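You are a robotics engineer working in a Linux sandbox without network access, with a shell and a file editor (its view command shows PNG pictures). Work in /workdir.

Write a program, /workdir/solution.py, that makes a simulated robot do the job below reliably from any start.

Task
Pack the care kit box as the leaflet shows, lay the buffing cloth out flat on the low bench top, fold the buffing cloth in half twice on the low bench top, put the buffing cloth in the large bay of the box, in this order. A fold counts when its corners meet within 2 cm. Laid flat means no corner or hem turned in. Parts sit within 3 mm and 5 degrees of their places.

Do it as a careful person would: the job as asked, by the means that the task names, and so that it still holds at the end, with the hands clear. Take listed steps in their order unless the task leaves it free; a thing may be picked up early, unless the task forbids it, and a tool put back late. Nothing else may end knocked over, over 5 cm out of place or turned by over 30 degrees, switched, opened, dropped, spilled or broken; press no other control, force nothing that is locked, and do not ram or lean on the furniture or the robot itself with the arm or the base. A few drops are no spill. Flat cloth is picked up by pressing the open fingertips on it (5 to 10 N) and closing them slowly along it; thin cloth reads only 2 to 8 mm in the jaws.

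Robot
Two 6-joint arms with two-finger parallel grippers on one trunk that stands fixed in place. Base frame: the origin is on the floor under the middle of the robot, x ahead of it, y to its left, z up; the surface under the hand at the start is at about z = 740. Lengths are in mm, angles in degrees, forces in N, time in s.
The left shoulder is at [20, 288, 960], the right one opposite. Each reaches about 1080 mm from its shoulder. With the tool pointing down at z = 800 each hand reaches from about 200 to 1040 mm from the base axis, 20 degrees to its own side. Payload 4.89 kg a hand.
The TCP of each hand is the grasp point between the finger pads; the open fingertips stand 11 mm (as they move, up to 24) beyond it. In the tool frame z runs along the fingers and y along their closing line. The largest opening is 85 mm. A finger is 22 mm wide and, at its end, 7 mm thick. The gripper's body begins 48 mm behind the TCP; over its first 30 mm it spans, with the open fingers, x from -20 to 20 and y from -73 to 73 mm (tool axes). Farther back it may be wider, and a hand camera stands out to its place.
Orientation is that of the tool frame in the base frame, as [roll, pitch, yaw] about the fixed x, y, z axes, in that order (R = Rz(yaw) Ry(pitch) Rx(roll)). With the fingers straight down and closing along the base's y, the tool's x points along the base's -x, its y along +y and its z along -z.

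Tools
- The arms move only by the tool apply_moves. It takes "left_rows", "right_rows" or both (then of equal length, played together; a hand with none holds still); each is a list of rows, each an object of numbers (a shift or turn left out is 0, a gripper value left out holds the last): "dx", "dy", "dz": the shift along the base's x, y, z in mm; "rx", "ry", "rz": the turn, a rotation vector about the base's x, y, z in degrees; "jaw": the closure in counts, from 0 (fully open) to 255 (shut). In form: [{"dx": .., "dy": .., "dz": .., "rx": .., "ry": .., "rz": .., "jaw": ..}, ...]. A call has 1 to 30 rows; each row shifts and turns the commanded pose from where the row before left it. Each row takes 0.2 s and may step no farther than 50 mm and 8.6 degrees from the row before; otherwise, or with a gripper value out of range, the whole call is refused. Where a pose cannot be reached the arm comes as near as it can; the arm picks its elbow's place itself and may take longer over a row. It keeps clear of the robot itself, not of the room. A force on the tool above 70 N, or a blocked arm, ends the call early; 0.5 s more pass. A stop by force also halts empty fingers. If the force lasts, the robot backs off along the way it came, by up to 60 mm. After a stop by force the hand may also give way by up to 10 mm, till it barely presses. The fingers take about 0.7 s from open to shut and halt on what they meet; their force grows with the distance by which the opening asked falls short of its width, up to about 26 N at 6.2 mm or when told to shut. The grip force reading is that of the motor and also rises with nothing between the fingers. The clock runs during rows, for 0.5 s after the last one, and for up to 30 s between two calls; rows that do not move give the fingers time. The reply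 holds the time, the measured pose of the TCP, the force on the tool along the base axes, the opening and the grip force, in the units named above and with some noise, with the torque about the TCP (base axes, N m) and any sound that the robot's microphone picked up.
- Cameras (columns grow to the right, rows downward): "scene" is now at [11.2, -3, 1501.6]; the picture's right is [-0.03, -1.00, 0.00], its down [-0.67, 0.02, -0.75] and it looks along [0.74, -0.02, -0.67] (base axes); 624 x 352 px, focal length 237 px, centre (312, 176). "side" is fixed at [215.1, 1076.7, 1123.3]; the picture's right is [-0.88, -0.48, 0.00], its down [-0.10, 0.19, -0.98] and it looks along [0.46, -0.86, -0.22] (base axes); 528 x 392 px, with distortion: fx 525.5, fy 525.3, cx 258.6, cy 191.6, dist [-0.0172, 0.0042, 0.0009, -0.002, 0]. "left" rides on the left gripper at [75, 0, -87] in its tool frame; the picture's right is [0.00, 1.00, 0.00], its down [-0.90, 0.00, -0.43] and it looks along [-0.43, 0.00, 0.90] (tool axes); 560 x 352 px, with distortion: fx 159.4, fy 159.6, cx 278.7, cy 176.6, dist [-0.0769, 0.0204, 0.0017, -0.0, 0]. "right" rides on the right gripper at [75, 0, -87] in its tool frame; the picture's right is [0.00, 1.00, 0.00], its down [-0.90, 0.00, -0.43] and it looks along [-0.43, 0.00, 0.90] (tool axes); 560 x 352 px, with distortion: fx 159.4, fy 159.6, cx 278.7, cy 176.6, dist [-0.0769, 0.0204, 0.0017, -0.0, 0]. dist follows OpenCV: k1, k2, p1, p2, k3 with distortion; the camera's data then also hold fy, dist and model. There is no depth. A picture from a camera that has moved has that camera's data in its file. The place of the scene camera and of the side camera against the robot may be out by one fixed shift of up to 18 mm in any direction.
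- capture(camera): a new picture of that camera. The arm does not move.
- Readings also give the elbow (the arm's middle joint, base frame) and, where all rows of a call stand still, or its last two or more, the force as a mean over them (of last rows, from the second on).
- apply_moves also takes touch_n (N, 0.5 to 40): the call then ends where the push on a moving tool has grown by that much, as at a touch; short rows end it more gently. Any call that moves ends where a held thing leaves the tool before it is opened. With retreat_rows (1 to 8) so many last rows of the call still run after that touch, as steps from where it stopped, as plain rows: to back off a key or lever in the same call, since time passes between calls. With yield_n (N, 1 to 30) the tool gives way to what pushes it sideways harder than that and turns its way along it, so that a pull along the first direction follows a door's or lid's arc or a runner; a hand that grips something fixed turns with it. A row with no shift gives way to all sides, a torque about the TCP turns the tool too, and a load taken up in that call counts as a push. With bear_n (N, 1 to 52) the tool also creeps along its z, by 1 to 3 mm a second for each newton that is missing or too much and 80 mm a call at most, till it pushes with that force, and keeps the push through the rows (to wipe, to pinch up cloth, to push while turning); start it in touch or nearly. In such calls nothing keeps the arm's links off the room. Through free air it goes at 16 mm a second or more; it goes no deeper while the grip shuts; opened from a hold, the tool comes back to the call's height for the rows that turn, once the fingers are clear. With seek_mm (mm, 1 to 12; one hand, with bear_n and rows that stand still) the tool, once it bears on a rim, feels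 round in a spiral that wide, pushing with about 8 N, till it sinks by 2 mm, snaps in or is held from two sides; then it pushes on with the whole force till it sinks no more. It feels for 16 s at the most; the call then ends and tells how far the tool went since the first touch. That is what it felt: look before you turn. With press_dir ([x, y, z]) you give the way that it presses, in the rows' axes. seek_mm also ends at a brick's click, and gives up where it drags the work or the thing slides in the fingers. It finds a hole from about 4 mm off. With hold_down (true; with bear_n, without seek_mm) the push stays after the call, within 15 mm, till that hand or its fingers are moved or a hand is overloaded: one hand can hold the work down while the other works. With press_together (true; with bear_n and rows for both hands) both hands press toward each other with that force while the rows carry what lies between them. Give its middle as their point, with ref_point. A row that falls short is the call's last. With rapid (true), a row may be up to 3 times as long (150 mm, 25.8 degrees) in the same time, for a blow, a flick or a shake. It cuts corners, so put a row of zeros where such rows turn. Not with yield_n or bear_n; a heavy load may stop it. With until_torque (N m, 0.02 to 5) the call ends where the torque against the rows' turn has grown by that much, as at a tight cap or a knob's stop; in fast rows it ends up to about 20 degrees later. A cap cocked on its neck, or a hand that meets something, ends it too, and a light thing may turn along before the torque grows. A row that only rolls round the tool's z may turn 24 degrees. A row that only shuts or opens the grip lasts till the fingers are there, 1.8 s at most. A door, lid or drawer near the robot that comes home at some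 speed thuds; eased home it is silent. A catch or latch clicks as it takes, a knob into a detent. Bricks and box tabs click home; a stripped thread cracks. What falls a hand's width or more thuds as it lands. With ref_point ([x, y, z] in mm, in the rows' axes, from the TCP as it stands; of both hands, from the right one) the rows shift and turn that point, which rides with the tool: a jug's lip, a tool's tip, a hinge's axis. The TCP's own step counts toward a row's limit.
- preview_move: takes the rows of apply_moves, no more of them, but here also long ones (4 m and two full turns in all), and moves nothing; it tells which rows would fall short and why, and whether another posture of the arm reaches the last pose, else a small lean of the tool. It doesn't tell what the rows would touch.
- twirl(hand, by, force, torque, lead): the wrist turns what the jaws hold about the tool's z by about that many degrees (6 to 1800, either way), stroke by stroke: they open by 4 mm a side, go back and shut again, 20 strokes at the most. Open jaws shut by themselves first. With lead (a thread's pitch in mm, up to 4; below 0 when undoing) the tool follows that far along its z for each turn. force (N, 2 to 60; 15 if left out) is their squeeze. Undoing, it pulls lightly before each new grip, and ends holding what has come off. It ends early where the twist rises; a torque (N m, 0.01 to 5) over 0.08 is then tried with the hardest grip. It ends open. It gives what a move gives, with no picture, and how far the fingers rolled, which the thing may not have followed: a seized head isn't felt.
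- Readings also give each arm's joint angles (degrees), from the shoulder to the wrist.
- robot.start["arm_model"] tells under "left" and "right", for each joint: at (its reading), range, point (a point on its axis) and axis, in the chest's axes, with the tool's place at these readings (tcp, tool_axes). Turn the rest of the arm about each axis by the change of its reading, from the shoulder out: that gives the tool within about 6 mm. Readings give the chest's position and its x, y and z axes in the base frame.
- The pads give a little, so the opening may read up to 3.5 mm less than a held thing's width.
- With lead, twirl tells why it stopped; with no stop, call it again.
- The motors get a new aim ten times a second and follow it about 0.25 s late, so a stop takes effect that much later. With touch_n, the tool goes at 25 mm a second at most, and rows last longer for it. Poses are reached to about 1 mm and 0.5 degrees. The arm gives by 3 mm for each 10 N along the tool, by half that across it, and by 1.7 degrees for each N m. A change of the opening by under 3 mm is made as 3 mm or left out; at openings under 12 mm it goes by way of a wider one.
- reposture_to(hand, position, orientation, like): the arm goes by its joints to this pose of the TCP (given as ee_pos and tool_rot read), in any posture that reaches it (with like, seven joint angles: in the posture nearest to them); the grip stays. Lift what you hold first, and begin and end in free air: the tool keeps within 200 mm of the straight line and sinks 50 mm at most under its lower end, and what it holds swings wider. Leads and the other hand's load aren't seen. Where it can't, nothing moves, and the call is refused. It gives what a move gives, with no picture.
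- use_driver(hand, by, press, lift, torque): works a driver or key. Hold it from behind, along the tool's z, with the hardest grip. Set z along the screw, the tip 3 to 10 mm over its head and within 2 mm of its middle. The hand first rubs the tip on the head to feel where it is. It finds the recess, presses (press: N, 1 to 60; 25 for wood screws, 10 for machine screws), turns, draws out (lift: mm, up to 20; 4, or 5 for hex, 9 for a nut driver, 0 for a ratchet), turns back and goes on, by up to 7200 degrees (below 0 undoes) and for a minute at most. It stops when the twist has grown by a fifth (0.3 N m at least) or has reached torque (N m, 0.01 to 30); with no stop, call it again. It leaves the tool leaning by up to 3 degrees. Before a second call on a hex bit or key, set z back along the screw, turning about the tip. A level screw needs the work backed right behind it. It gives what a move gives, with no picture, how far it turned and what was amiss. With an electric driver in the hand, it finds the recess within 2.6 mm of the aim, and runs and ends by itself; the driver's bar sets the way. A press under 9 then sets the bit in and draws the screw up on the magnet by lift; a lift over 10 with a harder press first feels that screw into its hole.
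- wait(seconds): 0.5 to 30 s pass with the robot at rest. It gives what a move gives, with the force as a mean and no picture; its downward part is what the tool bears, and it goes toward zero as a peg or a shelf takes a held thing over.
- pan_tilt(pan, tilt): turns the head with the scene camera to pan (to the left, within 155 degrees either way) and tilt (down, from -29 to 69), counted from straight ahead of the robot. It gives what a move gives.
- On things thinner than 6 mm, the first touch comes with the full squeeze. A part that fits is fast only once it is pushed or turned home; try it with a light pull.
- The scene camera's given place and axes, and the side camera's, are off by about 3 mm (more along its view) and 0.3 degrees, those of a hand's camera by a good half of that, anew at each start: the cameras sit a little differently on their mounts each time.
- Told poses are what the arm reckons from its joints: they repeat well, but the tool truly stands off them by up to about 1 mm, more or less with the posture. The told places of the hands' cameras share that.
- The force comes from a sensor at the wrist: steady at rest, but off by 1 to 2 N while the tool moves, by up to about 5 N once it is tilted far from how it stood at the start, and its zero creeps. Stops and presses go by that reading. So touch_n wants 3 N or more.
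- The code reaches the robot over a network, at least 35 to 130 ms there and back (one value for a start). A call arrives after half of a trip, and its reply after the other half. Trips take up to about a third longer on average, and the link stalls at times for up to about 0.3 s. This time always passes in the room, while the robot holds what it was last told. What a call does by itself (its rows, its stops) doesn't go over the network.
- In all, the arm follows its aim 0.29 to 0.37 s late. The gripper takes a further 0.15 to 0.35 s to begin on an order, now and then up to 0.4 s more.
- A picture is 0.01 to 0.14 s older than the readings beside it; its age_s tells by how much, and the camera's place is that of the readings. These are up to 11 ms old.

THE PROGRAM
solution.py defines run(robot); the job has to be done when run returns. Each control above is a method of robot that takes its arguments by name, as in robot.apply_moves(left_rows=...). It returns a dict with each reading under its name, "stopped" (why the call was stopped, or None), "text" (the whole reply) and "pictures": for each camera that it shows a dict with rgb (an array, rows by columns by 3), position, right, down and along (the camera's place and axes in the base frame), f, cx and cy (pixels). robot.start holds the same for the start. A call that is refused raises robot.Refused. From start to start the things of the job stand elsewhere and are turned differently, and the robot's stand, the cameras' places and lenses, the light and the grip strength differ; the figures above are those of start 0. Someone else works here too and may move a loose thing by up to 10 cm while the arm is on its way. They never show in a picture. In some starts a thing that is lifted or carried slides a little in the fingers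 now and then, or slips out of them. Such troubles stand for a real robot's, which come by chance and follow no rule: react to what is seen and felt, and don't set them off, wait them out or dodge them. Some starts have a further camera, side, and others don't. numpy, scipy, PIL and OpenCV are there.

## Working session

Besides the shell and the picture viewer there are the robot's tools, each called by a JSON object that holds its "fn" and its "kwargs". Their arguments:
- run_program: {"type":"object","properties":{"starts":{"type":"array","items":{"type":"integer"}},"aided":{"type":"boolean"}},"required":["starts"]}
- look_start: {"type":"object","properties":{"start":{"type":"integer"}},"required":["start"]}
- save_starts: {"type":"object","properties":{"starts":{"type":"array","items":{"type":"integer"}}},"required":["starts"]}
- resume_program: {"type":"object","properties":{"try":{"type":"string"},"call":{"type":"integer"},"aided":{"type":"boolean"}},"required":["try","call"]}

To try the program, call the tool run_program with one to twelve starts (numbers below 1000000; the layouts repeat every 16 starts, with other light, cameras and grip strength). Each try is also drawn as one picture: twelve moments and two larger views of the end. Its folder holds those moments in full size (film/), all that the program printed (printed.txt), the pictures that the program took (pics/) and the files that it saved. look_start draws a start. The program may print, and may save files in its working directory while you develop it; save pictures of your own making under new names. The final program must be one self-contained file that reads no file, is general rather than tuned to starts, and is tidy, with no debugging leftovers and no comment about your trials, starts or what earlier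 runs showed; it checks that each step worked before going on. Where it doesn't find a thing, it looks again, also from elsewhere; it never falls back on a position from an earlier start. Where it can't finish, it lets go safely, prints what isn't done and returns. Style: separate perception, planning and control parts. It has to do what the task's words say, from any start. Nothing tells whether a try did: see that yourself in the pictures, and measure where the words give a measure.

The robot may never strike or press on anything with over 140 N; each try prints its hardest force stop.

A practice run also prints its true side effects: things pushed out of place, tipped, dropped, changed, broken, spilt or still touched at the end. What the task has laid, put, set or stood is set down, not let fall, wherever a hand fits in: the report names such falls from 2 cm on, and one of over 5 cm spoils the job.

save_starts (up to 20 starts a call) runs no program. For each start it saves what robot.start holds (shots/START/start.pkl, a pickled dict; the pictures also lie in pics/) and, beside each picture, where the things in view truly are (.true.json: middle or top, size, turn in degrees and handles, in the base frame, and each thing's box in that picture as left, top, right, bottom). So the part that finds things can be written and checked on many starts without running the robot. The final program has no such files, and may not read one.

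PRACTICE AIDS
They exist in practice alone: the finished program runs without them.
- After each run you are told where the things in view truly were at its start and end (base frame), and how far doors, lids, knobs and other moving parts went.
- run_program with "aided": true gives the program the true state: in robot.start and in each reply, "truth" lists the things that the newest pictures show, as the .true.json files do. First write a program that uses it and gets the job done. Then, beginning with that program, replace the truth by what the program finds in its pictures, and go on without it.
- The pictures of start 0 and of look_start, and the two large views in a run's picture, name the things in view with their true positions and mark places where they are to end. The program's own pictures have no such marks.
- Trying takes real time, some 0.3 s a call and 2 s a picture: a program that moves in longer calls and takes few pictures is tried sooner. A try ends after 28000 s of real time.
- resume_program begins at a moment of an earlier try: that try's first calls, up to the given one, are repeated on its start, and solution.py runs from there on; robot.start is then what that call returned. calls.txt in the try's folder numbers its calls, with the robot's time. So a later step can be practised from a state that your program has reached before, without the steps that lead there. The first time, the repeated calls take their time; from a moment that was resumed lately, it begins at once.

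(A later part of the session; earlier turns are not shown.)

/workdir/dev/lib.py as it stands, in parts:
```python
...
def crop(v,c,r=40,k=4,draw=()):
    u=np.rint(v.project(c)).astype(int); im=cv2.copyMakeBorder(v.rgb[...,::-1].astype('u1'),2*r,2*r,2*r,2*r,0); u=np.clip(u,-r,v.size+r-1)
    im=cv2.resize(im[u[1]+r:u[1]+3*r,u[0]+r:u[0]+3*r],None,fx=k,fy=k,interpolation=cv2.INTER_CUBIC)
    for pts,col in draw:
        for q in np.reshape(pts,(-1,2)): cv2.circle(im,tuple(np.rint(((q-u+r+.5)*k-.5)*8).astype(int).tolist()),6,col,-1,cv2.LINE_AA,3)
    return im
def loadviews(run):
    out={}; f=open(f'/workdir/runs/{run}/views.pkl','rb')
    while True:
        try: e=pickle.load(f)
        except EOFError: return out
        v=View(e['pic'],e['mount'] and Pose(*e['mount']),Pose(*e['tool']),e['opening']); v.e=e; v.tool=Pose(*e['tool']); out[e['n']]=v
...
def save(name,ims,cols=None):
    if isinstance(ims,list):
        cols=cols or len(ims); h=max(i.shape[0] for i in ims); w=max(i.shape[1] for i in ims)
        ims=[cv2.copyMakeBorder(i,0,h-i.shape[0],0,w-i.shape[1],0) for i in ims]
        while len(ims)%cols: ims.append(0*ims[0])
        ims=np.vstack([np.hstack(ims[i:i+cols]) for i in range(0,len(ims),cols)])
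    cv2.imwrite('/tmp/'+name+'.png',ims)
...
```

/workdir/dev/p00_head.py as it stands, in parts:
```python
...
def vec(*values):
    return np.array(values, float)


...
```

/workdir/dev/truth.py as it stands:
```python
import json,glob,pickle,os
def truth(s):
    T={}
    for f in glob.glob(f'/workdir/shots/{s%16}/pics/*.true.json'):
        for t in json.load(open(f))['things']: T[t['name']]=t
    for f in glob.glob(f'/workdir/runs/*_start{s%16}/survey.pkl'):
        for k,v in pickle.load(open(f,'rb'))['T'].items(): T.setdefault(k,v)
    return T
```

```bash
cd /workdir; cat dev/p16_cloth.py dev/p40_ctl.py dev/p42_eyes.py
```

```text
# ======================================================================================
# Perception: the cloth
# ======================================================================================
CLOTH_SIDE = 290.0
CLOTH_Z = BENCH_Z + 1.5


def greenness(view):
    return -view.tones[..., 1] - 0.5 * view.tones[..., 2]


def cloth_footprint(views, front):
    """Points of the bench that the cloth covers in all the views that show them."""
    grid = bench_grid(((front, -620), (front + 520, 260)), 6)
    seen, green = np.zeros((2, *grid.shape[:2]), int)
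    for view in views:
        shown = view.sees(grid + 5 * Z)
        seen += shown
        green += shown & (view.lookup(greenness(view), view.project(grid + 5 * Z)) > 0.22)
    return grid[ndimage.binary_opening((seen > 0) & (green >= 0.7 * seen), np.ones((3, 3)))]


@dataclass
class Corner:
    p: np.ndarray
    out: np.ndarray     # along its diagonal, out of the cloth
    flaw: float         # 0 for a sharp right angle between straight edges; over 1 it hardly is a true corner


def fit_line(points):
    """A point on the line through the points, its direction from the first to the last, and how far they stray from it."""
    middle = points.mean(axis=0)
    _, spread, axes = np.linalg.svd(points - middle, full_matrices=False)
    return middle, axes[0] * np.sign(axes[0] @ (points[-1] - points[0])), spread[1] / math.sqrt(len(points))


def crossing(first, second):
    """Where two level lines (point, direction) meet."""
    (p, d), (q, e) = first[:2], second[:2]
    return p + d * np.cross(q - p, e)[2] / np.cross(d, e)[2]


class Outline:
    """The outline of the cloth on a level, as far as all the views agree on it: points 1 mm apart, anticlockwise."""

    def __init__(self, views, region, z=CLOTH_Z):
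        grid = bench_grid(region, 1.0, z)
        green = np.full(grid.shape[:2], np.inf)
        for view in views:
            pixels = view.project(grid)
            green = np.where(view.lookup(view.clear, pixels, False), np.minimum(green, view.sample(greenness(view), pixels)), green)
        covered = ndimage.binary_opening(np.isfinite(green) & (green > 0.19), np.ones((3, 3)))
        contours = cv2.findContours(covered.astype(np.uint8), cv2.RETR_EXTERNAL, cv2.CHAIN_APPROX_NONE)[0]
        contour = max(contours, key=cv2.contourArea, default=None)
        self.area = 0.0 if contour is None else cv2.contourArea(contour) + len(contour) / 2
        self.points, self.sure = np.zeros((0, 3)), np.zeros(0, bool)
        if self.area > 400:
            cells = contour[:, 0, ::-1]
            cells = cells if cv2.contourArea(cells, oriented=True) > 0 else cells[::-1]
            points = ndimage.gaussian_filter1d(grid[tuple(cells.T)], 1.5, axis=0, mode="wrap")
            run = np.r_[0, np.cumsum(np.linalg.norm(np.diff(points, axis=0), axis=1))]
            picked = np.searchsorted(run, np.arange(0, run[-1], 1.0))
            self.points = points[picked]
            self.sure = ndimage.binary_erosion(np.isfinite(green), iterations=4)[tuple(cells[picked].T)]     # not cut off

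    def __bool__(self):
        return len(self.points) > 80

    @property
    def middle(self):
        return (self.points.min(axis=0) + self.points.max(axis=0)) / 2

    def _corner_at(self, index, length):
        spans = [(index + side * np.arange(7, length)) % len(self.points) for side in (1, -1)]
        lines = [fit_line(self.points[span]) for span in spans]
        angle = bearing(lines[1][1]) - bearing(lines[0][1])
        if not (self.sure[np.concatenate(spans)].all() and 45 < angle % 360 < 135):
            return None
        tip = crossing(*lines)
        blunt = max(norm(tip - self.points[index]) - 3, 0)
        flaw = norm([(angle % 360 - 90) / 18, lines[0][2] / 1.2, lines[1][2] / 1.2, blunt / 4])
        return Corner(tip, -unit(lines[0][1] + lines[1][1]), flaw)

    def corners(self, length=38):
        """The places where two edges, each about this long, meet at about a right angle; the truest first."""
        if not self:
            return []
        ahead, behind = (np.roll(self.points, -side * 14, axis=0) - self.points for side in (1, -1))
        sharpness = np.cross(ahead, behind)[:, 2] + (ahead * behind).sum(axis=1)
        peaks = np.flatnonzero((sharpness == ndimage.maximum_filter1d(sharpness, 25, mode="wrap")) & (sharpness > 0))
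        found = [self._corner_at(index, length) for index in peaks]
        return sorted((corner for corner in found if corner), key=lambda corner: corner.flaw)

    def corner_near(self, corner, reach, length=30):
        """The corner that is this one, seen again; or None."""
        alike = [c for c in self.corners(length) if norm((c.p - corner.p)[:2]) < reach and angle_between(c.out, corner.out) < 35]
        return alike[0] if alike else None

    def edge_end(self, corner, side):
        """The end of the nearly straight edge that leaves a corner anticlockwise (side 1) or clockwise (side -1)."""
        first = np.linalg.norm(self.points - corner.p, axis=1).argmin()
        run = self.points[(first + side * np.arange(min(len(self.points) // 2, 350))) % len(self.points)] - corner.p
        straight = lambda last: norm(run[last]) < CLOTH_SIDE + 12 and np.abs(np.cross(unit(run[last]), run[:last])[:, 2]).max() < 13
        return corner.p + run[next((last for last in range(len(run) - 1, 5, -3) if straight(last)), 5)]

    def sheet(self):
        """The four corners (near right, far right, far left, near left) of the four straight edges that fit the outline."""
        box = cv2.boxPoints(cv2.minAreaRect(self.points[:, :2].astype(np.float32)))
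        corners = np.c_[box, np.full(4, self.points[0, 2])]
        corners = np.array(sorted(corners, key=lambda c: (bearing(c - corners.mean(axis=0)) + 180) % 360))
        for _ in range(2):
            lines = []
            for a, b in zip(corners, np.roll(corners, -1, axis=0)):
                along, aside = (self.points - a) @ unit(b - a), np.cross(unit(b - a), self.points - a)[:, 2]
                on_it = (along > 8) & (along < norm(b - a) - 8) & (np.abs(aside) < 20)
                lines.append(fit_line(self.points[on_it]) if on_it.sum() > 30 else (a, unit(b - a)))
            corners = np.array([crossing(lines[i - 1], lines[i]) for i in range(4)])
        return corners

    def gaps(self, points):
        """How far these points are from the outline."""
        return spatial.cKDTree(self.points[:, :2]).query(np.asarray(points)[:, :2])[0]


class ClothSight:
    """What some views show of the cloth: its outline, and the corners that lie on the bench."""

    def __init__(self, views, region):
        self.outline = Outline(views, region)
        singles, self.corners = [Outline([view], region) for view in views], []
        for corner in sorted((c for single in singles for c in single.corners()), key=lambda c: c.flaw):
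            if all(norm(corner.p - known.p) > 20 for known in self.corners):
                seen = [single for view, single in zip(views, singles) if single and view.sees(corner.p + 6 * np.r_[np.eye(3), -np.eye(3)]).all()]
                raised = max([single.gaps([corner.p])[0] for single in seen], default=0.0)
                self.corners.append(Corner(corner.p, corner.out, math.hypot(corner.flaw, max(raised - 3, 0) / 6)))
        self.corners.sort(key=lambda c: c.flaw)

    def openness(self):
        return self.outline.area / CLOTH_SIDE ** 2

    def unevenness(self):
        """By how many mm the outline fails to be the whole square; a turned-in corner or hem makes it large."""
        corners = self.outline.sheet()
        ends = np.roll(corners, -1, axis=0)
        rim = np.concatenate([np.linspace(a, b, 40) for a, b in zip(corners, ends)])
        short = CLOTH_SIDE - np.linalg.norm(ends - corners, axis=1)
        return float(max(self.outline.gaps(rim).max(), short.max() / 2))


# ======================================================================================
# Control: moving the arms
# ======================================================================================
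ROW_KEYS = ("dx", "dy", "dz", "rx", "ry", "rz")


def jaw_counts(opening):
    return int(round(np.clip((85 - opening) * 2.95, 0, 255))) if opening > 0 else 255


class Body:
    """The robot's two arms."""
    ROW_MM, ROW_DEG, ROWS_PER_CALL = 45.0, 8.0, 29

    def __init__(self, robot):
        self.robot = robot
        self.reading = robot.start
        self.arms = {hand: Kinematics(robot.start, hand) for hand in HANDS}
        self.aims = {hand: self.pose(hand) for hand in HANDS}       # the commanded poses, which the rows add to

    def pose(self, hand):
        angles = self.reading[hand + "_tool_rot"]
        return Pose(vec(*self.reading[hand + "_ee_pos"]), Rotation.from_euler("xyz", angles, degrees=True).as_matrix())

    def joints(self, hand):
        return np.array(self.reading[hand + "_joint angles"], float)[Kinematics.ACTIVE]

    def force(self, hand):
        return vec(*self.reading.get(hand + "_mean force", self.reading[hand + "_ft_force"]))

    def opening(self, hand):
        return self.reading[hand + "_opening"]

    def squeeze(self, hand):
        return self.reading[hand + "_finger_force"]

    def holds(self, hand):
        return self.squeeze(hand) > 3 and self.opening(hand) > 0.7

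    def send(self, rows, **options):
        """Plays rows ({hand: list}); returns why they stopped early, or None."""
        self.reading = self.robot.apply_moves(**{hand + "_rows": r for hand, r in rows.items()}, **options)
        for hand in rows:
            aim, now = self.aims[hand], self.pose(hand)
            for row in rows[hand]:
                change = vec(*(row.get(key, 0) for key in ROW_KEYS))
                aim = Pose(aim.p + change[:3], turn(change[3:]) @ aim.R)
            on_track = norm(now.p - aim.p) < 1.3 and norm(turn_of(now.R @ aim.R.T)) < 0.6
            self.aims[hand] = aim if on_track and not self.reading["stopped"] else now
        return self.reading["stopped"]

    def wait(self, seconds=0.5):
        self.reading = self.robot.wait(seconds=seconds)

    def _leg(self, hand, start, first, goal):
        """The poses between two as a function of the share done, turning the way the wrist can; and the turn's size."""
        arm = self.arms[hand]
        last = arm.solve(goal)
        if first is None or last is None or abs(last[5] - first[5]) < 100:
            return (lambda share: start.toward(goal, share)), norm(turn_of(goal.R @ start.R.T)), last
        before, after = (turn_of(pose.R @ arm.forward(joints)[0].R.T) for pose, joints in ((start, first), (goal, last)))

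        def between(share):
            R = turn(before + share * (after - before)) @ arm.forward(first + share * (last - first))[0].R
            return Pose(start.p + share * (goal.p - start.p), R)
        marks = [between(share).R for share in np.linspace(0, 1, 13)]
        return between, 12 * max(norm(turn_of(b @ a.T)) for a, b in zip(marks, marks[1:])), last

    def rows(self, paths, step):
        """Rows that take each hand through its poses ({hand: list}, of equal length), together."""
        rows = {hand: [] for hand in paths}
        now = {hand: self.aims[hand] for hand in paths}
        joints = {hand: self.joints(hand) for hand in paths}
        for goals in zip(*paths.values()):
            legs, count = {}, 1
            for hand, goal in zip(paths, goals):
                legs[hand], angle, joints[hand] = self._leg(hand, now[hand], joints[hand], goal)
                count = max(count, math.ceil(norm(goal.p - now[hand].p) / step), math.ceil(angle / self.ROW_DEG))
            for hand in paths:
                for share in np.arange(1, count + 1) / count:
                    pose = legs[hand](share)
                    change = np.r_[pose.p - now[hand].p, turn_of(pose.R @ now[hand].R.T)]
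                    rows[hand].append(dict(zip(ROW_KEYS, map(float, change))))
                    now[hand] = pose
        return rows

    def follow(self, paths, step=ROW_MM, jaw=None, **options):
        """Moves the hands through their poses; returns why they stopped early, or None."""
        rows = self.rows(paths, step)
        for hand in rows:
            if jaw is not None:
                rows[hand][0]["jaw"] = jaw_counts(jaw)
            rows[hand].append({})
        for first in range(0, len(next(iter(rows.values()))), self.ROWS_PER_CALL):
            stopped = self.send({hand: r[first:first + self.ROWS_PER_CALL] for hand, r in rows.items()}, **options)
            if stopped:
                return stopped
        return None

    def go(self, paths, **options):
        """Like follow, in free air: the hands have to arrive."""
        if self.follow(paths, **options):
            raise Failed("a hand was stopped on its way")
        for hand, path in paths.items():
            if not self.is_at(hand, path[-1]):
                self.follow({hand: path[-1:]})
            if not self.is_at(hand, path[-1]):
                raise Failed(f"the {hand} hand did not get to its place")

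    def move(self, hand, *poses, **options):
        self.go({hand: list(poses)}, **options)

    def is_at(self, hand, goal):
        now = self.pose(hand)
        return norm(now.p - goal.p) < 6 and norm(turn_of(goal.R @ now.R.T)) < 3

    def plumb(self, hand, distance):
        """The pose straight under the commanded one."""
        return self.aims[hand].raised(-distance)

    def touch(self, hand, goal, force=4.0, step=ROW_MM):
        """Moves toward a pose; tells whether the hand met something on the way."""
        return bool(self.follow({hand: [goal]}, step=step, touch_n=force))

    def set_jaw(self, hand, opening):
        self.send({hand: [{"jaw": jaw_counts(opening)}, {}]})
        return self.opening(hand)

    def let_go(self, hand):
        """Lowers whatever the hand holds till it rests, opens the fingers and draws back."""
        now = self.pose(hand)
        if self.holds(hand):
            self.touch(hand, Pose(at_height(now.p, BENCH_Z), now.R), 4)
        self.set_jaw(hand, min(self.opening(hand) + 12, 85))
        if self.pose(hand).p[2] < CLEAR_Z:
            self.follow({hand: way_in(self.pose(hand), CLEAR_Z)[1::-1]})


# ======================================================================================
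# Control: looking
# ======================================================================================
LOOK_Z = CLEAR_Z - 10 - CAMERA[2]
PARKED = {"left": tool_down((470, 470, 980)), "right": tool_down((470, -540, 980))}


class Eyes:
    """Takes the hands' cameras where they are needed and keeps the scene up to date."""

    def __init__(self, body, scene):
        self.body, self.scene = body, scene
        self.mounts = {hand: None for hand in HANDS}

    def view(self, hand):
        picture = self.body.robot.capture(camera=hand)["pictures"][hand]
        return View(picture, self.mounts[hand], self.body.pose(hand), self.body.opening(hand))

    def travel(self, hand, goal, **options):
        """Takes an empty hand up, over everything and to a pose that is clear of everything."""
        now = self.body.pose(hand)
        rise = [now.raised(CLEAR_Z - now.p[2])] if now.p[2] < CLEAR_Z - 5 else []
        self.body.move(hand, *rise, goal, **options)

    def park(self, hand):
        if not self.body.is_at(hand, PARKED[hand]):
            self.travel(hand, PARKED[hand])

    def look(self, hand, eye, target, **options):
        self.travel(hand, viewpoint(self.body.arms[hand], self.body.pose(hand), vec(*eye), vec(*target), **options), jaw=85)
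        return self.view(hand)

    def calibrate(self, hand):
        """Finds how the hand's camera sits by looking at the empty box with the wrist turned several ways."""
        middle, views = self.scene.places[BOX].p, []
        for shift, yaws in ((-50, (-60, -75, -90)), (0, (0, 15, -15)), (60, (0, 15, -15)), (0, (90, 75, 105))):
            views.append(self.look(hand, at_height(middle + shift * Y, LOOK_Z), middle, yaws=yaws))
        if not self.scene.find_box(views[1:3], around(middle, 130)):
            return False
        self.mounts[hand] = fit_mount(views, on_bench(self.scene.places[BOX]))
        if self.mounts[hand] is None:
            return False
        for view in views:
            view.remount(self.mounts[hand])
        self.scene.front = find_front_edge(views) or self.scene.front
        return self.scene.front is not None and self.scene.refit_box(views, self.scene.places[BOX]) and self.scene.orient_box(views)

    def find_box(self, hand):
        """Looks for the box at its last place, then all over the hand's side of the bench."""
        if BOX in self.scene.places:
            box = self.scene.places[BOX]
            view = self.look(hand, at_height(box.p, LOOK_Z + 50), box.p)
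            if self.scene.refit_box([view], box) or self.scene.find_box([view], around(box.p, 130)):
                return
        views = []
        for x, y in ((780, 130), (740, 0), (740, 300), (860, 130)):
            views.append(self.look(hand, (x, y, 1080), (x + 30, y, BENCH_Z)))
            if len(views) > 1 and self.scene.find_box(views, ((640, -150), (1050, 420))):
                return
        raise Failed("the box wasn't found")

    def survey(self, parts):
        """Finds the job board, the cloth and these parts, looking over more of the bench for those that are missing."""
        front, views, missing = self.scene.front, [], list(parts)
        for part in parts:
            self.scene.places.pop(part, None)
        for rows, region in (((-130, -380, -620), ((front, -800), (front + 500, -230))), ((80, -250, -500), ((front, -820), (front + 520, 260)))):
            stops = [(front + 110, y, 20) for y in rows] + [(front + 250, y, 90) for y in rows[:0:-1]]
            views += [self.look("right", (x, y, 1030), (x + ahead, y, BENCH_Z)) for x, y, ahead in stops]
            self.scene.find_board(views, ((front + 100, -720), (front + 330, -330)))
            self.scene.cloth = cloth_footprint(views, front)
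            missing = [part for part in sorted(missing, key=lambda part: -len(part.skin)) if not self.scene.find_part(part, views, region)]
            if not missing:
                return
        if parts[0] in missing:
            raise Failed(f"the {parts[0].name} wasn't found")

    def inspect(self, part):
        """Looks at a part from two sides; tells whether it is near its last place. Its neighbours are checked too."""
        pose = self.scene.places[part]
        lengthwise = pose.R[:, 2] if part in WELLS else pose.R[:, 0]
        across = unit(np.cross(Z, lengthwise)) if abs(lengthwise[2]) < 0.8 else Y
        spread = 120 if part is TIN and tilt_of(pose) < 50 else 70
        eyes = [at_height(pose.p + side * spread * across, LOOK_Z) for side in (1, -1)]
        eyes.sort(key=lambda eye: norm(eye - self.body.pose("right").to_world(CAMERA)))
        views = [self.look("right", eye, pose.p) for eye in eyes]
        for other in PARTS:
            if other is not part and other in self.scene.places and other not in self.scene.packed and self.scene.has_gone(other, views):
                self.scene.find_part(other, views, around(self.scene.places[other].p, 130))
        return views if self.scene.find_part(part, views, around(pose.p, 130)) else None

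    def locate(self, part):
        """Close views of a part, whose place in the scene is then exact."""
        for _ in range(3):
            if part in self.scene.places:
                last = self.scene.places[part].p
                views = self.inspect(part) if self.body.arms["right"].reaches(tool_down(at_height(last - 150 * X, CLEAR_Z))) else None
                if views and norm(self.scene.places[part].p - last) < 30:
                    return views
                if views:
                    continue
            self.survey([part] + [other for other in PARTS if other is not part and other not in self.scene.packed])
        raise Failed(f"the {part.name} wasn't found")
```

```bash
cd /workdir; cat dev/p00_head.py dev/p90_run.py dev/c1.py dev/x_clog.py dev/x_dbg.py dev/cbrief.sh dev/cshow.py
```

```text
"""Packs the care kit box, then spreads the buffing cloth, folds it twice and lays it in the large bay."""
import contextlib
import functools
import heapq
import itertools
import math
from dataclasses import dataclass

import cv2
import numpy as np
from scipy import ndimage, optimize, spatial
from scipy.spatial.transform import Rotation

# ======================================================================================
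# Geometry (mm, degrees, base frame)
# ======================================================================================
HANDS = ("left", "right")
X, Y, Z = np.eye(3)
DOWN = np.diag([-1.0, 1.0, -1.0])       # fingers straight down, camera on the robot's side


class Failed(Exception):
    """A step could not be done."""


def vec(*values):
    return np.array(values, float)


def unit(v):
    v = np.asarray(v, float)
    return v / max(np.linalg.norm(v), 1e-12)


def norm(v):
    return float(np.linalg.norm(v))


def at_height(p, z):
    return vec(p[0], p[1], z)


def heading(degrees):
    return vec(math.cos(math.radians(degrees)), math.sin(math.radians(degrees)), 0)


def bearing(v):
    return math.degrees(math.atan2(v[1], v[0]))


def wrap(degrees, period=360.0):
    return (degrees + period / 2) % period - period / 2


def turn(rotvec):
    return cv2.Rodrigues(np.radians(np.asarray(rotvec, float)))[0]


def turn_of(matrix):
    return np.degrees(Rotation.from_matrix(matrix).as_rotvec())


def angle_between(a, b):
    return math.degrees(math.acos(np.clip(unit(a) @ unit(b), -1, 1)))


def frame_from(z, y):
    """Rotation whose z axis is z and whose y axis is as near to y as it can be."""
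    z = unit(z)
    y = unit(y - (y @ z) * z)
    return np.column_stack([np.cross(y, z), y, z])


@dataclass
class Pose:
    p: np.ndarray
    R: np.ndarray

    def __matmul__(self, other):
        return Pose(self.p + self.R @ other.p, self.R @ other.R)

    def inverse(self):
        return Pose(-self.R.T @ self.p, self.R.T)

    def to_world(self, points):
        return np.asarray(points, float) @ self.R.T + self.p

    def to_local(self, points):
        return (np.asarray(points, float) - self.p) @ self.R

    def shifted(self, shift):
        return Pose(self.p + shift, self.R)

    def raised(self, height):
        return self.shifted(height * Z)

    def backed(self, distance):
        return self.shifted(-distance * self.R[:, 2])

    def toward(self, other, share):
        return Pose(self.p + share * (other.p - self.p), turn(share * turn_of(other.R @ self.R.T)) @ self.R)


def tool_down(p, yaw=0.0, lean=None):
    """Tool pose with the fingers down, turned by yaw; lean tips the fingers that way, by its length in degrees."""
    R = turn(yaw * Z) @ DOWN
    if lean is not None:
        R = turn(np.cross(lean, Z)) @ R
    return Pose(np.asarray(p, float), R)



# ======================================================================================
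# The job
# ======================================================================================
def get_ready(eyes, packer, scene):
    """Brings the box within the right hand's reach, calibrates both hands' cameras on it and finds the parts."""
    eyes.park("right")
    for hand in HANDS:
        for _ in range(3):
            eyes.find_box(hand)
            if eyes.calibrate(hand):
                break
        else:
            raise Failed("the box can't be made out")
        if hand == "left":
            packer.slide_box(90)
            eyes.park("left")
    eyes.survey(PARTS)


def run(robot):
    body, scene = Body(robot), Scene()
    eyes = Eyes(body, scene)
    packer = Packer(body, eyes, scene)
    try:
        get_ready(eyes, packer, scene)
        for part in PARTS:
            packer.pack(part)
    except (Failed, robot.Refused) as failure:
        print("Not done:", failure)
    for hand in HANDS:
        body.let_go(hand)
def cloth_ready(robot):
    body, scene = Body(robot), Scene()
    eyes = Eyes(body, scene); packer = Packer(body, eyes, scene)
    eyes.park("right"); eyes.find_box("left"); eyes.calibrate("left"); packer.slide_box(305); eyes.park("left")
    return body, scene, eyes, packer
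def cloth_ready2(robot):
    body, scene = Body(robot), Scene()
    eyes = Eyes(body, scene); packer = Packer(body, eyes, scene)
    eyes.park("right"); eyes.find_box("left"); eyes.calibrate("left"); packer.slide_box(120); eyes.park("left")
    eyes.find_box("right"); eyes.calibrate("right"); eyes.park("right"); packer.slide_box(305)
    return body, scene, eyes, packer
def run(robot):
    body, scene, eyes, packer = (cloth_ready2 if robot.start['time_s']<1 else cloth_ready)(robot)
    hands = ClothHands(body, eyes, scene)
    Spreader.ROUNDS=5; D=hands.drop; n=[0]
    def drop():
        n[0]+=1
        if n[0]>2: raise RuntimeError('too many failures')
        D()
    hands.drop=drop
    try:
        corners=Spreader(hands).spread(); f=Folder(hands); f.stow(*f.fold_twice(corners))
    except Failed as f: print('Not done', f); hands.drop(); hands.find()
# cloth logging (development only)
def tc():
    t=CTX['truth'].get('buffing cloth'); return 'TRUE '+' '.join(rr(c,0) for c in t['own_corners'])+' top %.0f open %.2f'%(t['top_z'],t['lies_open']) if t else ''
def gaps():
    t=CTX['truth'].get('buffing cloth')
    if not t: return ''
    c=np.array(t['own_corners']); return 'GAPS '+rr(sorted(norm(c[i]-c[j]) for i,j in itertools.combinations(range(4),2)),0)
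cs=lambda c:'%s %.0f f%.1f'%(rr(c.p[:2],0),bearing(c.out),c.flaw) if c else 'None'
spy(ClothHands,'find',lambda r,*a:'open %.2f uneven %.1f '%(r.openness(),r.unevenness())+' | '.join(map(cs,r.corners[:4]))+' '+tc())
spy(ClothHands,'pinch',lambda r,s,h,c,o:'%s %s yaw %.0f lean %.0f o%.1f/%.0f %s'%(h,cs(c),r.yaw,angle_between(r.tool.R[:,2],-Z),s.body.opening(h),s.body.squeeze(h),tc()))
spy(ClothHands,'look_again',lambda r,s,h,c,*a:'%s exp %s seen %s %s'%(h,cs(c),cs(r),tc()))
spy(ClothHands,'grip_hem',lambda r,s,*a,**k:' '.join('o%.1f/%.0f'%(s.body.opening(h),s.body.squeeze(h)) for h in r))
spy(ClothHands,'slide'); spy(ClothHands,'drop'); spy(ClothHands,'trail',lambda r,s,h,y:'%s yaw %.0f'%(h,y)); spy(Spreader,'turn_over',lambda r,s,c:'t=%.0f'%s.body.reading['time_s']); spy(Spreader,'open_out',lambda r,s,c:'t=%.0f'%s.body.reading['time_s'])
spy(Spreader,'lay',lambda r,s,*a,**k:'apart %.0f'%norm(np.subtract(*(s.body.pose(h).to_world(24*Z) for h in HANDS)))); spy(Spreader,'spread',lambda r,s:'FLAT t=%.0f'%s.body.reading['time_s'])
spy(Folder,'measure',lambda r,s,*a:'%s size %s %s %s'%(ps(r[0]),rr(r[1]),gaps(),tc())); spy(Folder,'stow',lambda r,s,*a:'t=%.0f %s %s'%(s.body.reading['time_s'],gaps(),tc())); spy(Folder,'fold_over')
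spy(globals(),'near_hem',lambda r,s:r and 'L %s R %s'%(cs(r['left']),cs(r['right'])))
spy(ClothHands,'end_at_edge',lambda r,s,v,e,d:'exp %s seen %s %s'%(cs(e),cs(r),tc()))
# ---- development logging (not in the final program)
import time, pickle, traceback
LOG=open('log.txt','w'); CTX={'truth':{}, 'n':0, 'views':[]}
def log(*a): print(*a,file=LOG,flush=True)
def rr(v,n=1): return '['+' '.join('%.*f'%(n,x) for x in v)+']'
def ps(P): return rr(P.p)+' yaw %.2f tilt %.1f'%(bearing(P.R[:,0]),tilt_of(P))
TN={'divider':'box divider','rack':'well rack','bottle':'board oil bottle','tin':'beeswax tin','applicator':'wax applicator','cork':'sanding cork','box':'care kit box'}
def tr(shape):
    t=CTX['truth'].get(TN.get(shape.name)); return 'TRUE %s y%d t%d'%(rr(t['centre'],0),t['yaw'],t['tilt']) if t else ''
class Spy:
    def __init__(s,r): s.r=r; s.start=r.start; s.Refused=r.Refused
    def __getattr__(s,k):
        f=getattr(s.r,k)
        def g(**o):
            L=f(**o); CTX['n']+=1
            for t in L.get('truth') or []: CTX['truth'][t['name']]=t
            if k=='apply_moves':
                H=[h for h in HANDS if h+'_rows' in o]; oo={a:b for a,b in o.items() if 'rows' not in a}
                log('   .',CTX['n'],L['time_s'],*['%s%s o%.1f/%.0f F%s'%(h[0],rr(L[h+'_ee_pos']),L[h+'_opening'],L[h+'_finger_force'],rr(L.get(h+'_mean force',L[h+'_ft_force']))) +(' T'+rr(L[h+'_ft_torque'],2) if L['stopped'] else '') for h in H],oo or '',(L['stopped'] or '')[:90],*[l[:100] for l in L['text'].split('\n') if 'sound' in l or 'first touch' in l or 'short' in l])
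            return L
        return g
def spy(owner,name,say=None):
    f=getattr(owner,name) if not isinstance(owner,dict) else owner[name]
    def g(*a,**k):
        t0=time.process_time()
        try: r=f(*a,**k)
        except Failed as e: log('!!',name,'FAILED',e); raise
        log(name,say(r,*a,**k) if say else '','(%.1fs)'%(time.process_time()-t0)); return r
    if isinstance(owner,dict): owner[name]=g
    else: setattr(owner,name,g)
from dataclasses import astuple
_view=Eyes.view
def view(self,hand):
    pic=self.body.robot.capture(camera=hand)['pictures'][hand]; v=View(pic,self.mounts[hand],self.body.pose(hand),self.body.opening(hand)); v.n=CTX['n']
    pickle.dump(dict(n=v.n,pic=pic,hand=hand,mount=self.mounts[hand] and astuple(self.mounts[hand]),tool=astuple(self.body.pose(hand)),opening=self.body.opening(hand),truth=dict(CTX['truth']),front=self.scene.front,places={s.name:astuple(p) for s,p in self.scene.places.items()},packed=[p.name for p in self.scene.packed]),open('views.pkl','ab')); log('   view',v.n,hand,rr(v.camera.p,0)); return v
Eyes.view=view
_best=best_fit
def best_fit(shape,views,*a,**k):
    f=_best(shape,views,*a,**k); CTX['fit']='sup %.2f/%d'%(f.support,f.count); return f
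spy(Eyes,'calibrate',lambda r,s,h:'%s %s %s front %s'%(h,r,s.mounts[h] and rr(s.mounts[h].p)+rr(turn_of(s.mounts[h].R),2),s.scene.front))
spy(Scene,'refit_box',lambda r,s,V,*a,**k:'%s %s %s %s'%(r,CTX['fit'],ps(s.places[BOX]) if r else '',tr(BOX)))
spy(Scene,'refit_part',lambda r,s,p,V,g:'%s %s %s %s %s'%(p.name,[v.n for v in V],CTX['fit'],ps(s.places[p])+' col %.2f'%colour_match(p,V,s.places[p],s.solids(p)) if r else 'NO '+ps(g[0]),tr(p)))
spy(globals(),'plan_move',lambda r,a,s,p,m:'%s %s tool %s z%s x%s open %.0f hold %s goal %s'%(p.name,r[0],rr(r[1].tool.p),rr(r[1].tool.R[:,2],2),rr(r[1].tool.R[:,0],2),r[1].opening,rr(r[1].hold.tool.p),r[1].goal and ps(r[1].goal)))
hs=lambda P:rr(P.p,2)+rr(turn_of(P.R@DOWN if abs(P.R[0,0]+1)<1 else P.R@np.diag([1.,-1,-1])),2)
spy(Packer,'take',lambda r,s,*a:hs(s.held)); spy(Packer,'check_hold',lambda r,s,*a:hs(s.held)+' '+CTX['fit'])
spy(Packer,'sight',lambda r,*a:'seat '+ps(r[1])+' rel '+rr(r[1].to_local(r[0].p),2)+' %.2f'%wrap(bearing(r[0].R[:,0])-bearing(r[1].R[:,0]),180)); spy(Packer,'lower',lambda r,s,p,d:'%s %s off %s'%(p.name,r,rr(s.scene.seat(p).to_local(s.hanging('right').p),2)))
spy(Packer,'press_home',lambda r,s,p:'%s %s %s %s'%(p.name,r,ps(s.scene.seat(p)),tr(p))); spy(Packer,'pack',lambda r,s,p:p.name+' DONE t=%.0f'%s.body.reading['time_s']); spy(Packer,'set_down'); spy(Packer,'hand_over'); spy(Packer,'fit_in',lambda r,*a:r); spy(Eyes,'locate'); spy(Packer,'slide_box')
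_run=run
def run(robot):
    try: _run(Spy(robot))
    except Exception: log(traceback.format_exc()); print('CRASH',traceback.format_exc().strip().split('\n')[-1])
#!/bin/bash
grep -E '^(find|near_hem|end_at_edge|pinch|look_again|measure|grip_hem|slide |drop|trail|turn_over|open_out|lay|spread|fold|stow|!!|Traceback)|left the tool' runs/$1/log.txt | sed -E 's/ \([0-9.]+s\)$//; s/ TRUE.*open/ T/' | cut -c1-${2:-150}
# cshow.py out cols run[:from[:to]] ... : top views of the cloth pictures taken from high up
exec(open('/workdir/dev/lib.py').read())
def show(v,reg,k=2.2,lab=''):
    O=Outline([v],reg); C=O.corners()
    G=bench_grid(reg,k,CLOTH_Z)[::-1,::-1]
    im=np.ascontiguousarray(v.sample(v.rgb,v.project(G))[...,::-1]).clip(0,255).astype('u1')
    px=lambda p:(int((G[0,0,1]-p[1])/k+.5),int((G[0,0,0]-p[0])/k+.5))
    for c in C:
        if c.flaw<3: cv2.putText(im,'%.1f'%c.flaw,px(c.p+25*c.out+20*Y-5*X),0,.35,(200,0,0),1)
    t=v.e['truth'].get('buffing cloth')
    if t:
        for i,c in enumerate(t['own_corners']): cv2.circle(im,px(c),2,(0,0,255),-1)
    cv2.putText(im,lab,(2,12),0,.4,(0,0,0),1); return im
if __name__=='__main__':
  ims=[]
  for a in sys.argv[3:]:
    r,*rg=a.split(':'); V=loadviews(r); lo=int(rg[0]) if rg else 0; hi=int(rg[1]) if len(rg)>1 else 9999; last=-9
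    for n,v in V.items():
        if lo<=n<=hi and v.camera.p[2]>1020 and v.camera.p[1]<60 and v.e['places'].get('box',[[0,0]])[0][1]>250:
            if n-last>3: f=v.e['front']; ims.append(show(v,((f-30,-370),(f+430,210)),lab='%s %d %s'%(r[9:],n,v.e['hand'][0])))
            last=n
  save(sys.argv[1],ims,int(sys.argv[2]))
```

```bash
cd /workdir; tail -45 runs/039_start10/log.txt | cut -c1-260; ls runs/039_start10 runs/039_start10/film; cat dev/lib.py
```

```text
   . 140 293.4 r[635.8 -54.2 849.7] o84.7/0 F[0.2 -0.5 -0.2]  
   view 141 right [561 -56 938]
end_at_edge exp [589 16] 135 f0.0 seen [588 13] 135 f0.0 TRUE [886 -123 741] [880 -110 742] [592 -126 739] [595 -130 737] top 755 open 0.51 (0.0s)
end_at_edge exp [589 -126] -135 f0.0 seen [592 -130] -135 f0.0 TRUE [886 -123 741] [880 -110 742] [592 -126 739] [595 -130 737] top 755 open 0.51 (0.0s)
   . 142 298.1 l[542.9 1.0 760.3] o45.6/0 F[1.4 0.0 -1.2] r[544.1 -117.6 759.7] o46.0/0 F[-1.7 -2.4 0.1]  
   . 143 299.6 l[585.0 0.7 746.3] o45.6/0 F[0.8 0.2 -1.7] r[585.6 -117.3 746.5] o46.0/0 F[-0.9 -2.0 -0.9]  
   . 144 301.5 l[585.4 0.9 749.2] o1.9/43 F[1.6 -0.3 1.1] r[586.1 -117.2 748.7] o1.9/43 F[-0.1 -1.8 2.6]  
grip_hem o1.9/43 o1.9/43 (0.0s)
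   . 145 306.3 l[828.0 0.8 793.2] o1.9/43 F[0.4 -0.4 -0.8] r[827.8 -117.8 793.1] o1.9/43 F[-0.3 -0.4 -1.0]  
   view 146 left [820 92 868]
look_again left exp [878 13] 45 f0.0 seen [883 21] 40 f1.4 TRUE [886 -123 741] [882 -109 742] [829 -126 787] [828 -131 784] top 790 open 0.27 (0.0s)
   view 147 right [822 -208 866]
look_again right exp [882 -130] -45 f0.0 seen [884 -123] -44 f0.2 TRUE [886 -123 741] [882 -109 742] [829 -126 787] [828 -131 784] top 790 open 0.27 (0.0s)
   . 148 308.2 l[854.2 8.6 776.6] o1.9/42 F[-0.4 -0.9 -0.5] r[858.6 -109.5 776.7] o1.9/42 F[-1.1 -0.5 -0.7]  
   . 149 310.4 l[853.9 8.2 776.5] o48.3/0 F[0.8 -0.5 -0.7] r[859.0 -109.7 776.6] o48.6/0 F[-0.6 -0.5 -0.9]  
   . 150 311.7 l[850.9 14.3 806.0] o48.3/0 F[2.0 0.1 -0.6] r[857.7 -115.2 806.2] o48.3/0 F[-0.8 -0.3 -0.7]  
   . 151 313.7 l[860.9 1.3 807.9] o0.0/35 F[1.1 0.1 -0.4] r[862.6 -102.1 808.2] o0.0/33 F[-0.3 -0.6 -1.0]  
   . 152 319.7 l[874.6 14.6 841.2] o0.0/35 F[0.9 -0.2 -1.1] r[876.1 -116.1 840.9] o0.0/34 F[-0.1 0.1 -1.1]  
fold_over  (0.2s)
   . 153 323.8 r[469.7 -539.3 979.4] o0.0/33 F[0.2 -0.2 -1.4]  
   . 154 327.7 l[855.9 -61.1 925.4] o85.1/0 F[1.7 -0.6 -0.6]  
   view 155 left [768 -53 1005]
   . 156 329.2 l[876.1 -15.0 925.3] o85.1/0 F[1.0 -0.6 -0.4]  
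   view 157 left [788 -8 1005]
measure [814.5 -49.9 744.5] yaw 5.23 tilt 0.0 size [143.9 146.2] GAPS [4 8 9 13 16 18] TRUE [894 -118 741] [895 -100 741] [891 -112 745] [887 -113 745] top 763 open 0.26 (0.3s)
   . 158 331.9 l[843.8 304.9 940.1] o85.1/0 F[1.4 -0.8 0.5]  
   view 159 left [768 305 1032]
refit_box True sup 0.98/151 [769.6 305.1 755.9] yaw 89.87 tilt 0.0 TRUE [771 306 756] y90 t0 (0.1s)
   . 160 334.8 l[813.1 -50.4 883.7] o85.1/0 F[1.4 -0.5 -0.2]  
   . 161 336.4 l[815.2 -49.0 778.1] o85.1/0 F[1.2 -0.6 -0.9]  
   . 162 338.4 l[815.5 -49.6 753.6] o85.1/0 F[1.0 -0.5 1.2] T[0.08 0.15 0.00] {'touch_n': 3} stopped in row 1 (left hand): the force on the tool changed by as much as was asked; the c
   . 163 342.0 l[661.2 0.2 753.2] o85.5/0 F[3.0 -1.5 3.2] {'bear_n': 5, 'press_dir': [0, 0, -1]} 
   . 164 343.7 l[660.5 0.5 821.0] o85.1/0 F[0.7 -0.4 -0.9]  
slide  (0.1s)
   . 165 348.1 l[545.0 0.9 761.6] o50.5/0 F[1.1 -0.1 -1.8]  
   . 166 349.6 l[586.9 0.5 748.8] o50.5/0 F[1.3 -0.9 -1.8]  
   . 167 351.7 l[586.9 0.5 748.8] o10.3/43 F[1.2 -0.6 -1.6]  
grip_hem o10.3/43 (0.0s)
   . 168 358.1 l[800.3 188.0 961.7] o1.9/43 F[0.3 -0.4 -0.7]  
   . 169 363.4 l[800.5 369.2 782.7] o1.9/42 F[1.6 -0.9 0.9]  
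   . 170 365.4 l[800.4 369.2 781.7] o31.9/0 F[1.3 -0.7 -0.0]  
   . 171 367.1 l[800.3 390.2 837.7] o31.9/0 F[0.0 0.1 -0.7]  
   . 172 369.2 l[875.1 304.9 912.5] o85.1/0 F[0.8 -0.3 0.0]  
   view 173 left [800 305 1005]
stow t=369 GAPS [11 44 134 135 175 177] TRUE [723 251 747] [832 178 779] [868 165 800] [730 260 748] top 800 open 0.30 (0.3s)
runs/039_start10:
calls.txt
film
film.png
log.txt
pics
printed.txt
solution.py
views.pkl

runs/039_start10/film:
00_0s.png
01_19s.png
02_44s.png
03_64s.png
04_82s.png
05_111s.png
06_137s.png
07_177s.png
08_212s.png
09_251s.png
10_320s.png
11_369s.png
import glob,pickle,sys,os,json
sys.path.insert(0,'/workdir/dev')
for f in sorted(glob.glob('/workdir/dev/p[0-9]*.py')): exec(compile(open(f).read(),f,'exec'),globals())
from top import grid
from truth import truth
NAMES={'box divider':DIVIDER,'well rack':RACK,'board oil bottle':BOTTLE,'beeswax tin':TIN,'wax applicator':APPLICATOR,'sanding cork':CORK,'care kit box':BOX,'care kit job board':BOARD}
def rpose(r,h): return Pose(vec(*r[h+'_ee_pos']),Rotation.from_euler('xyz',r[h+'_tool_rot'],degrees=True).as_matrix())
def mkview(e,mount=None):
    h=e.get('cam','right'); return View(e['pic'],mount,rpose(e['reading'],h),e['reading'][h+'_opening'])
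def tpose(t):
    c=vec(*t['centre'])
    if 'job board' in t['name']: c[2]=744.5
    return Pose(c,turn(t['yaw']*Z)@turn(-t['tilt']*X))
def survey(s):
    d=pickle.load(open(f'/workdir/runs/008_start{s}/survey.pkl','rb')); return d['D'],d['T']
SV=(1,2,3,4,5,8,10,11)
def crop(v,c,r=40,k=4,draw=()):
    u=np.rint(v.project(c)).astype(int); im=cv2.copyMakeBorder(v.rgb[...,::-1].astype('u1'),2*r,2*r,2*r,2*r,0); u=np.clip(u,-r,v.size+r-1)
    im=cv2.resize(im[u[1]+r:u[1]+3*r,u[0]+r:u[0]+3*r],None,fx=k,fy=k,interpolation=cv2.INTER_CUBIC)
    for pts,col in draw:
        for q in np.reshape(pts,(-1,2)): cv2.circle(im,tuple(np.rint(((q-u+r+.5)*k-.5)*8).astype(int).tolist()),6,col,-1,cv2.LINE_AA,3)
    return im
def loadviews(run):
    out={}; f=open(f'/workdir/runs/{run}/views.pkl','rb')
    while True:
        try: e=pickle.load(f)
        except EOFError: return out
        v=View(e['pic'],e['mount'] and Pose(*e['mount']),Pose(*e['tool']),e['opening']); v.e=e; v.tool=Pose(*e['tool']); out[e['n']]=v
SHAPES={s.name:s for s in (DIVIDER,RACK,BOTTLE,TIN,APPLICATOR,CORK,BOX,BOARD)}
def scene_of(v):
    sc=Scene(); sc.front=v.e['front']; sc.places={SHAPES[k]:Pose(*p) for k,p in v.e['places'].items()}; sc.packed=[SHAPES[k] for k in v.e['packed']]; return sc
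def save(name,ims,cols=None):
    if isinstance(ims,list):
        cols=cols or len(ims); h=max(i.shape[0] for i in ims); w=max(i.shape[1] for i in ims)
        ims=[cv2.copyMakeBorder(i,0,h-i.shape[0],0,w-i.shape[1],0) for i in ims]
        while len(ims)%cols: ims.append(0*ims[0])
        ims=np.vstack([np.hstack(ims[i:i+cols]) for i in range(0,len(ims),cols)])
    cv2.imwrite('/tmp/'+name+'.png',ims)
bgr=lambda v: np.ascontiguousarray(v.rgb[...,::-1].astype('u1'))
```

View /workdir/runs/039_start10/film.png

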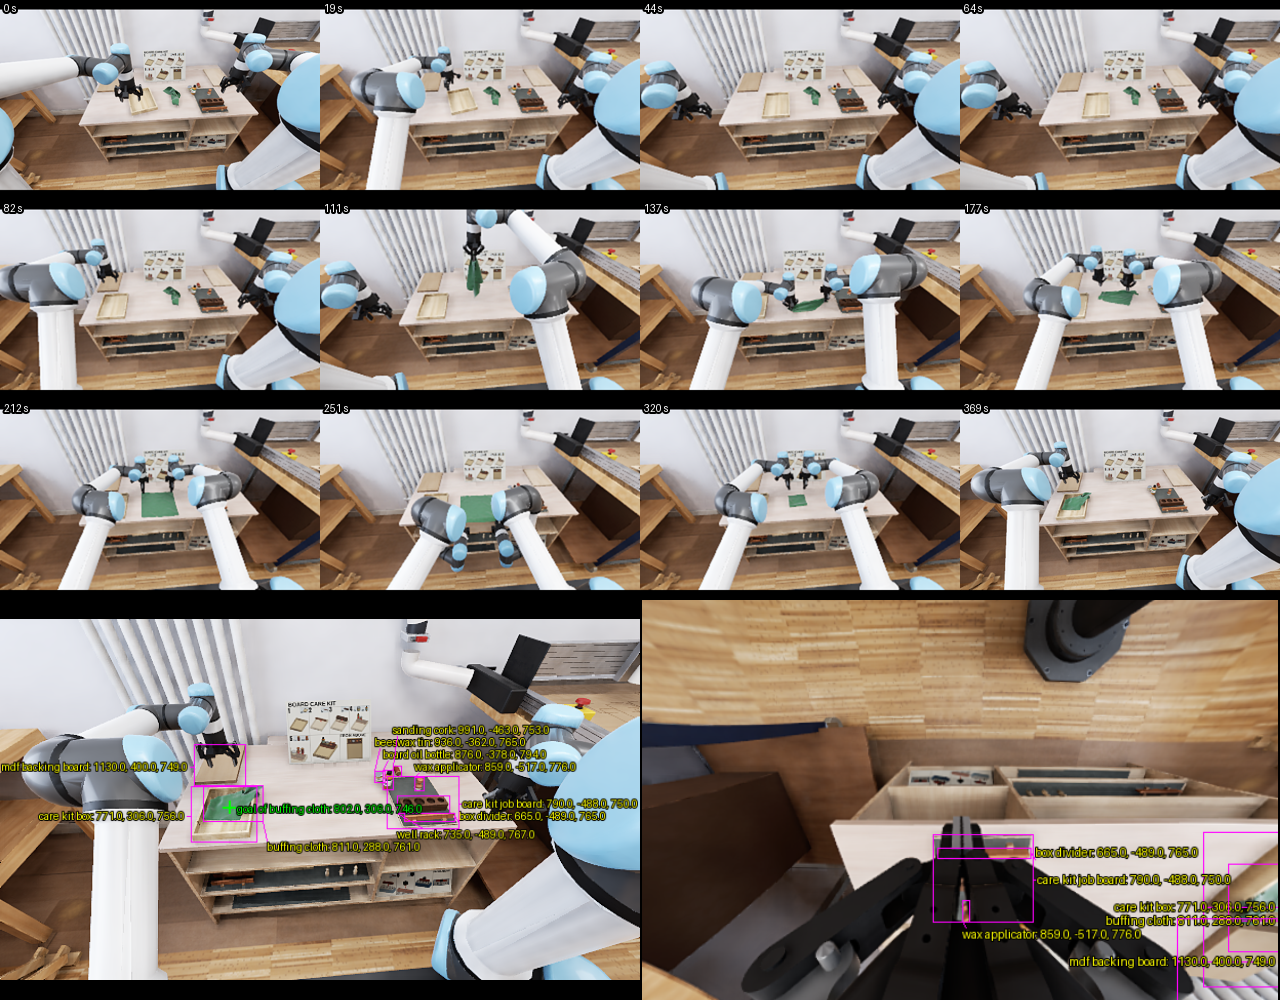

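```bash
cd /workdir; cat > /tmp/v.py <<'E'
exec(open('/workdir/dev/lib.py').read())
V=loadviews('039_start10')
print([n for n in V if n>125])
ims=[crop(V[157],vec(815,-50,745),70,3),crop(V[159],vec(815,-50,745),70,3),crop(V[173],vec(800,280,745),70,3),crop(V[146],vec(800,-50,745),105,2),crop(V[147],vec(800,-50,745),105,2),crop(V[141],vec(640,-50,745),105,2)]
save('out',ims,3)
E
python3 /tmp/v.py; dev/cbrief.sh 039_start10 200
```

```text
[132, 134, 141, 146, 147, 155, 157, 159, 173]
find open 0.18 uneven 101.0 [948 -107] 78 f1.1 | [724 -226] -166 f1.3 | [851 -267] -101 f2.2 | [750 -155] 116 f3.2 T 0.19
near_hem None
pinch right [948 -107] 78 f1.1 yaw -102 lean 10 o1.9/42 T 0.17
trail right yaw -270
pinch left [737 26] 31 f9.0 yaw 9 lean 0 o1.9/42 T 0.31
lay apart 293
open_out t=162
find open 0.55 uneven 129.0 [848 121] 115 f0.5 | [747 -146] -154 f0.6 | [935 -224] -36 f0.7 | [939 88] 36 f0.9 T 0.53
near_hem L [848 121] 115 f0.5 R [747 -146] -154 f0.6
slide 
end_at_edge exp [589 88] 135 f0.5 seen [586 82] 135 f0.5 T 0.54
end_at_edge exp [589 -198] -135 f0.6 seen [587 -195] -135 f0.6 T 0.54
grip_hem o1.5/43 o1.5/43
lay apart 242
turn_over t=220
find open 1.00 uneven 4.7 [634 80] 137 f0.3 | [926 89] 47 f0.3 | [924 -197] -45 f0.5 | [636 -212] -126 f0.6 T 0.98
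near_hem L [634 80] 137 f0.3 R [636 -212] -126 f0.6
spread FLAT t=230
slide 
end_at_edge exp [589 91] 135 f0.3 seen [589 89] 135 f0.3 T 0.98
end_at_edge exp [589 -201] -135 f0.6 seen [589 -196] -135 f0.6 T 0.98
grip_hem o1.5/43 o8.0/43
look_again left exp [879 89] 45 f0.0 seen [882 94] 44 f0.4 T 0.50
look_again right exp [879 -196] -45 f0.0 seen [879 -189] -42 f0.8 T 0.50
fold_over 
measure [811.3 -46.7 744.5] yaw -1.94 tilt 0.0 size [142.2 291.0] GAPS [6 14 282 285 285 289] T 0.50
slide 
end_at_edge exp [589 16] 135 f0.0 seen [588 13] 135 f0.0 T 0.51
end_at_edge exp [589 -126] -135 f0.0 seen [592 -130] -135 f0.0 T 0.51
grip_hem o1.9/43 o1.9/43
look_again left exp [878 13] 45 f0.0 seen [883 21] 40 f1.4 T 0.27
look_again right exp [882 -130] -45 f0.0 seen [884 -123] -44 f0.2 T 0.27
fold_over 
measure [814.5 -49.9 744.5] yaw 5.23 tilt 0.0 size [143.9 146.2] GAPS [4 8 9 13 16 18] T 0.26
slide 
grip_hem o10.3/43
stow t=369 GAPS [11 44 134 135 175 177] T 0.30
```

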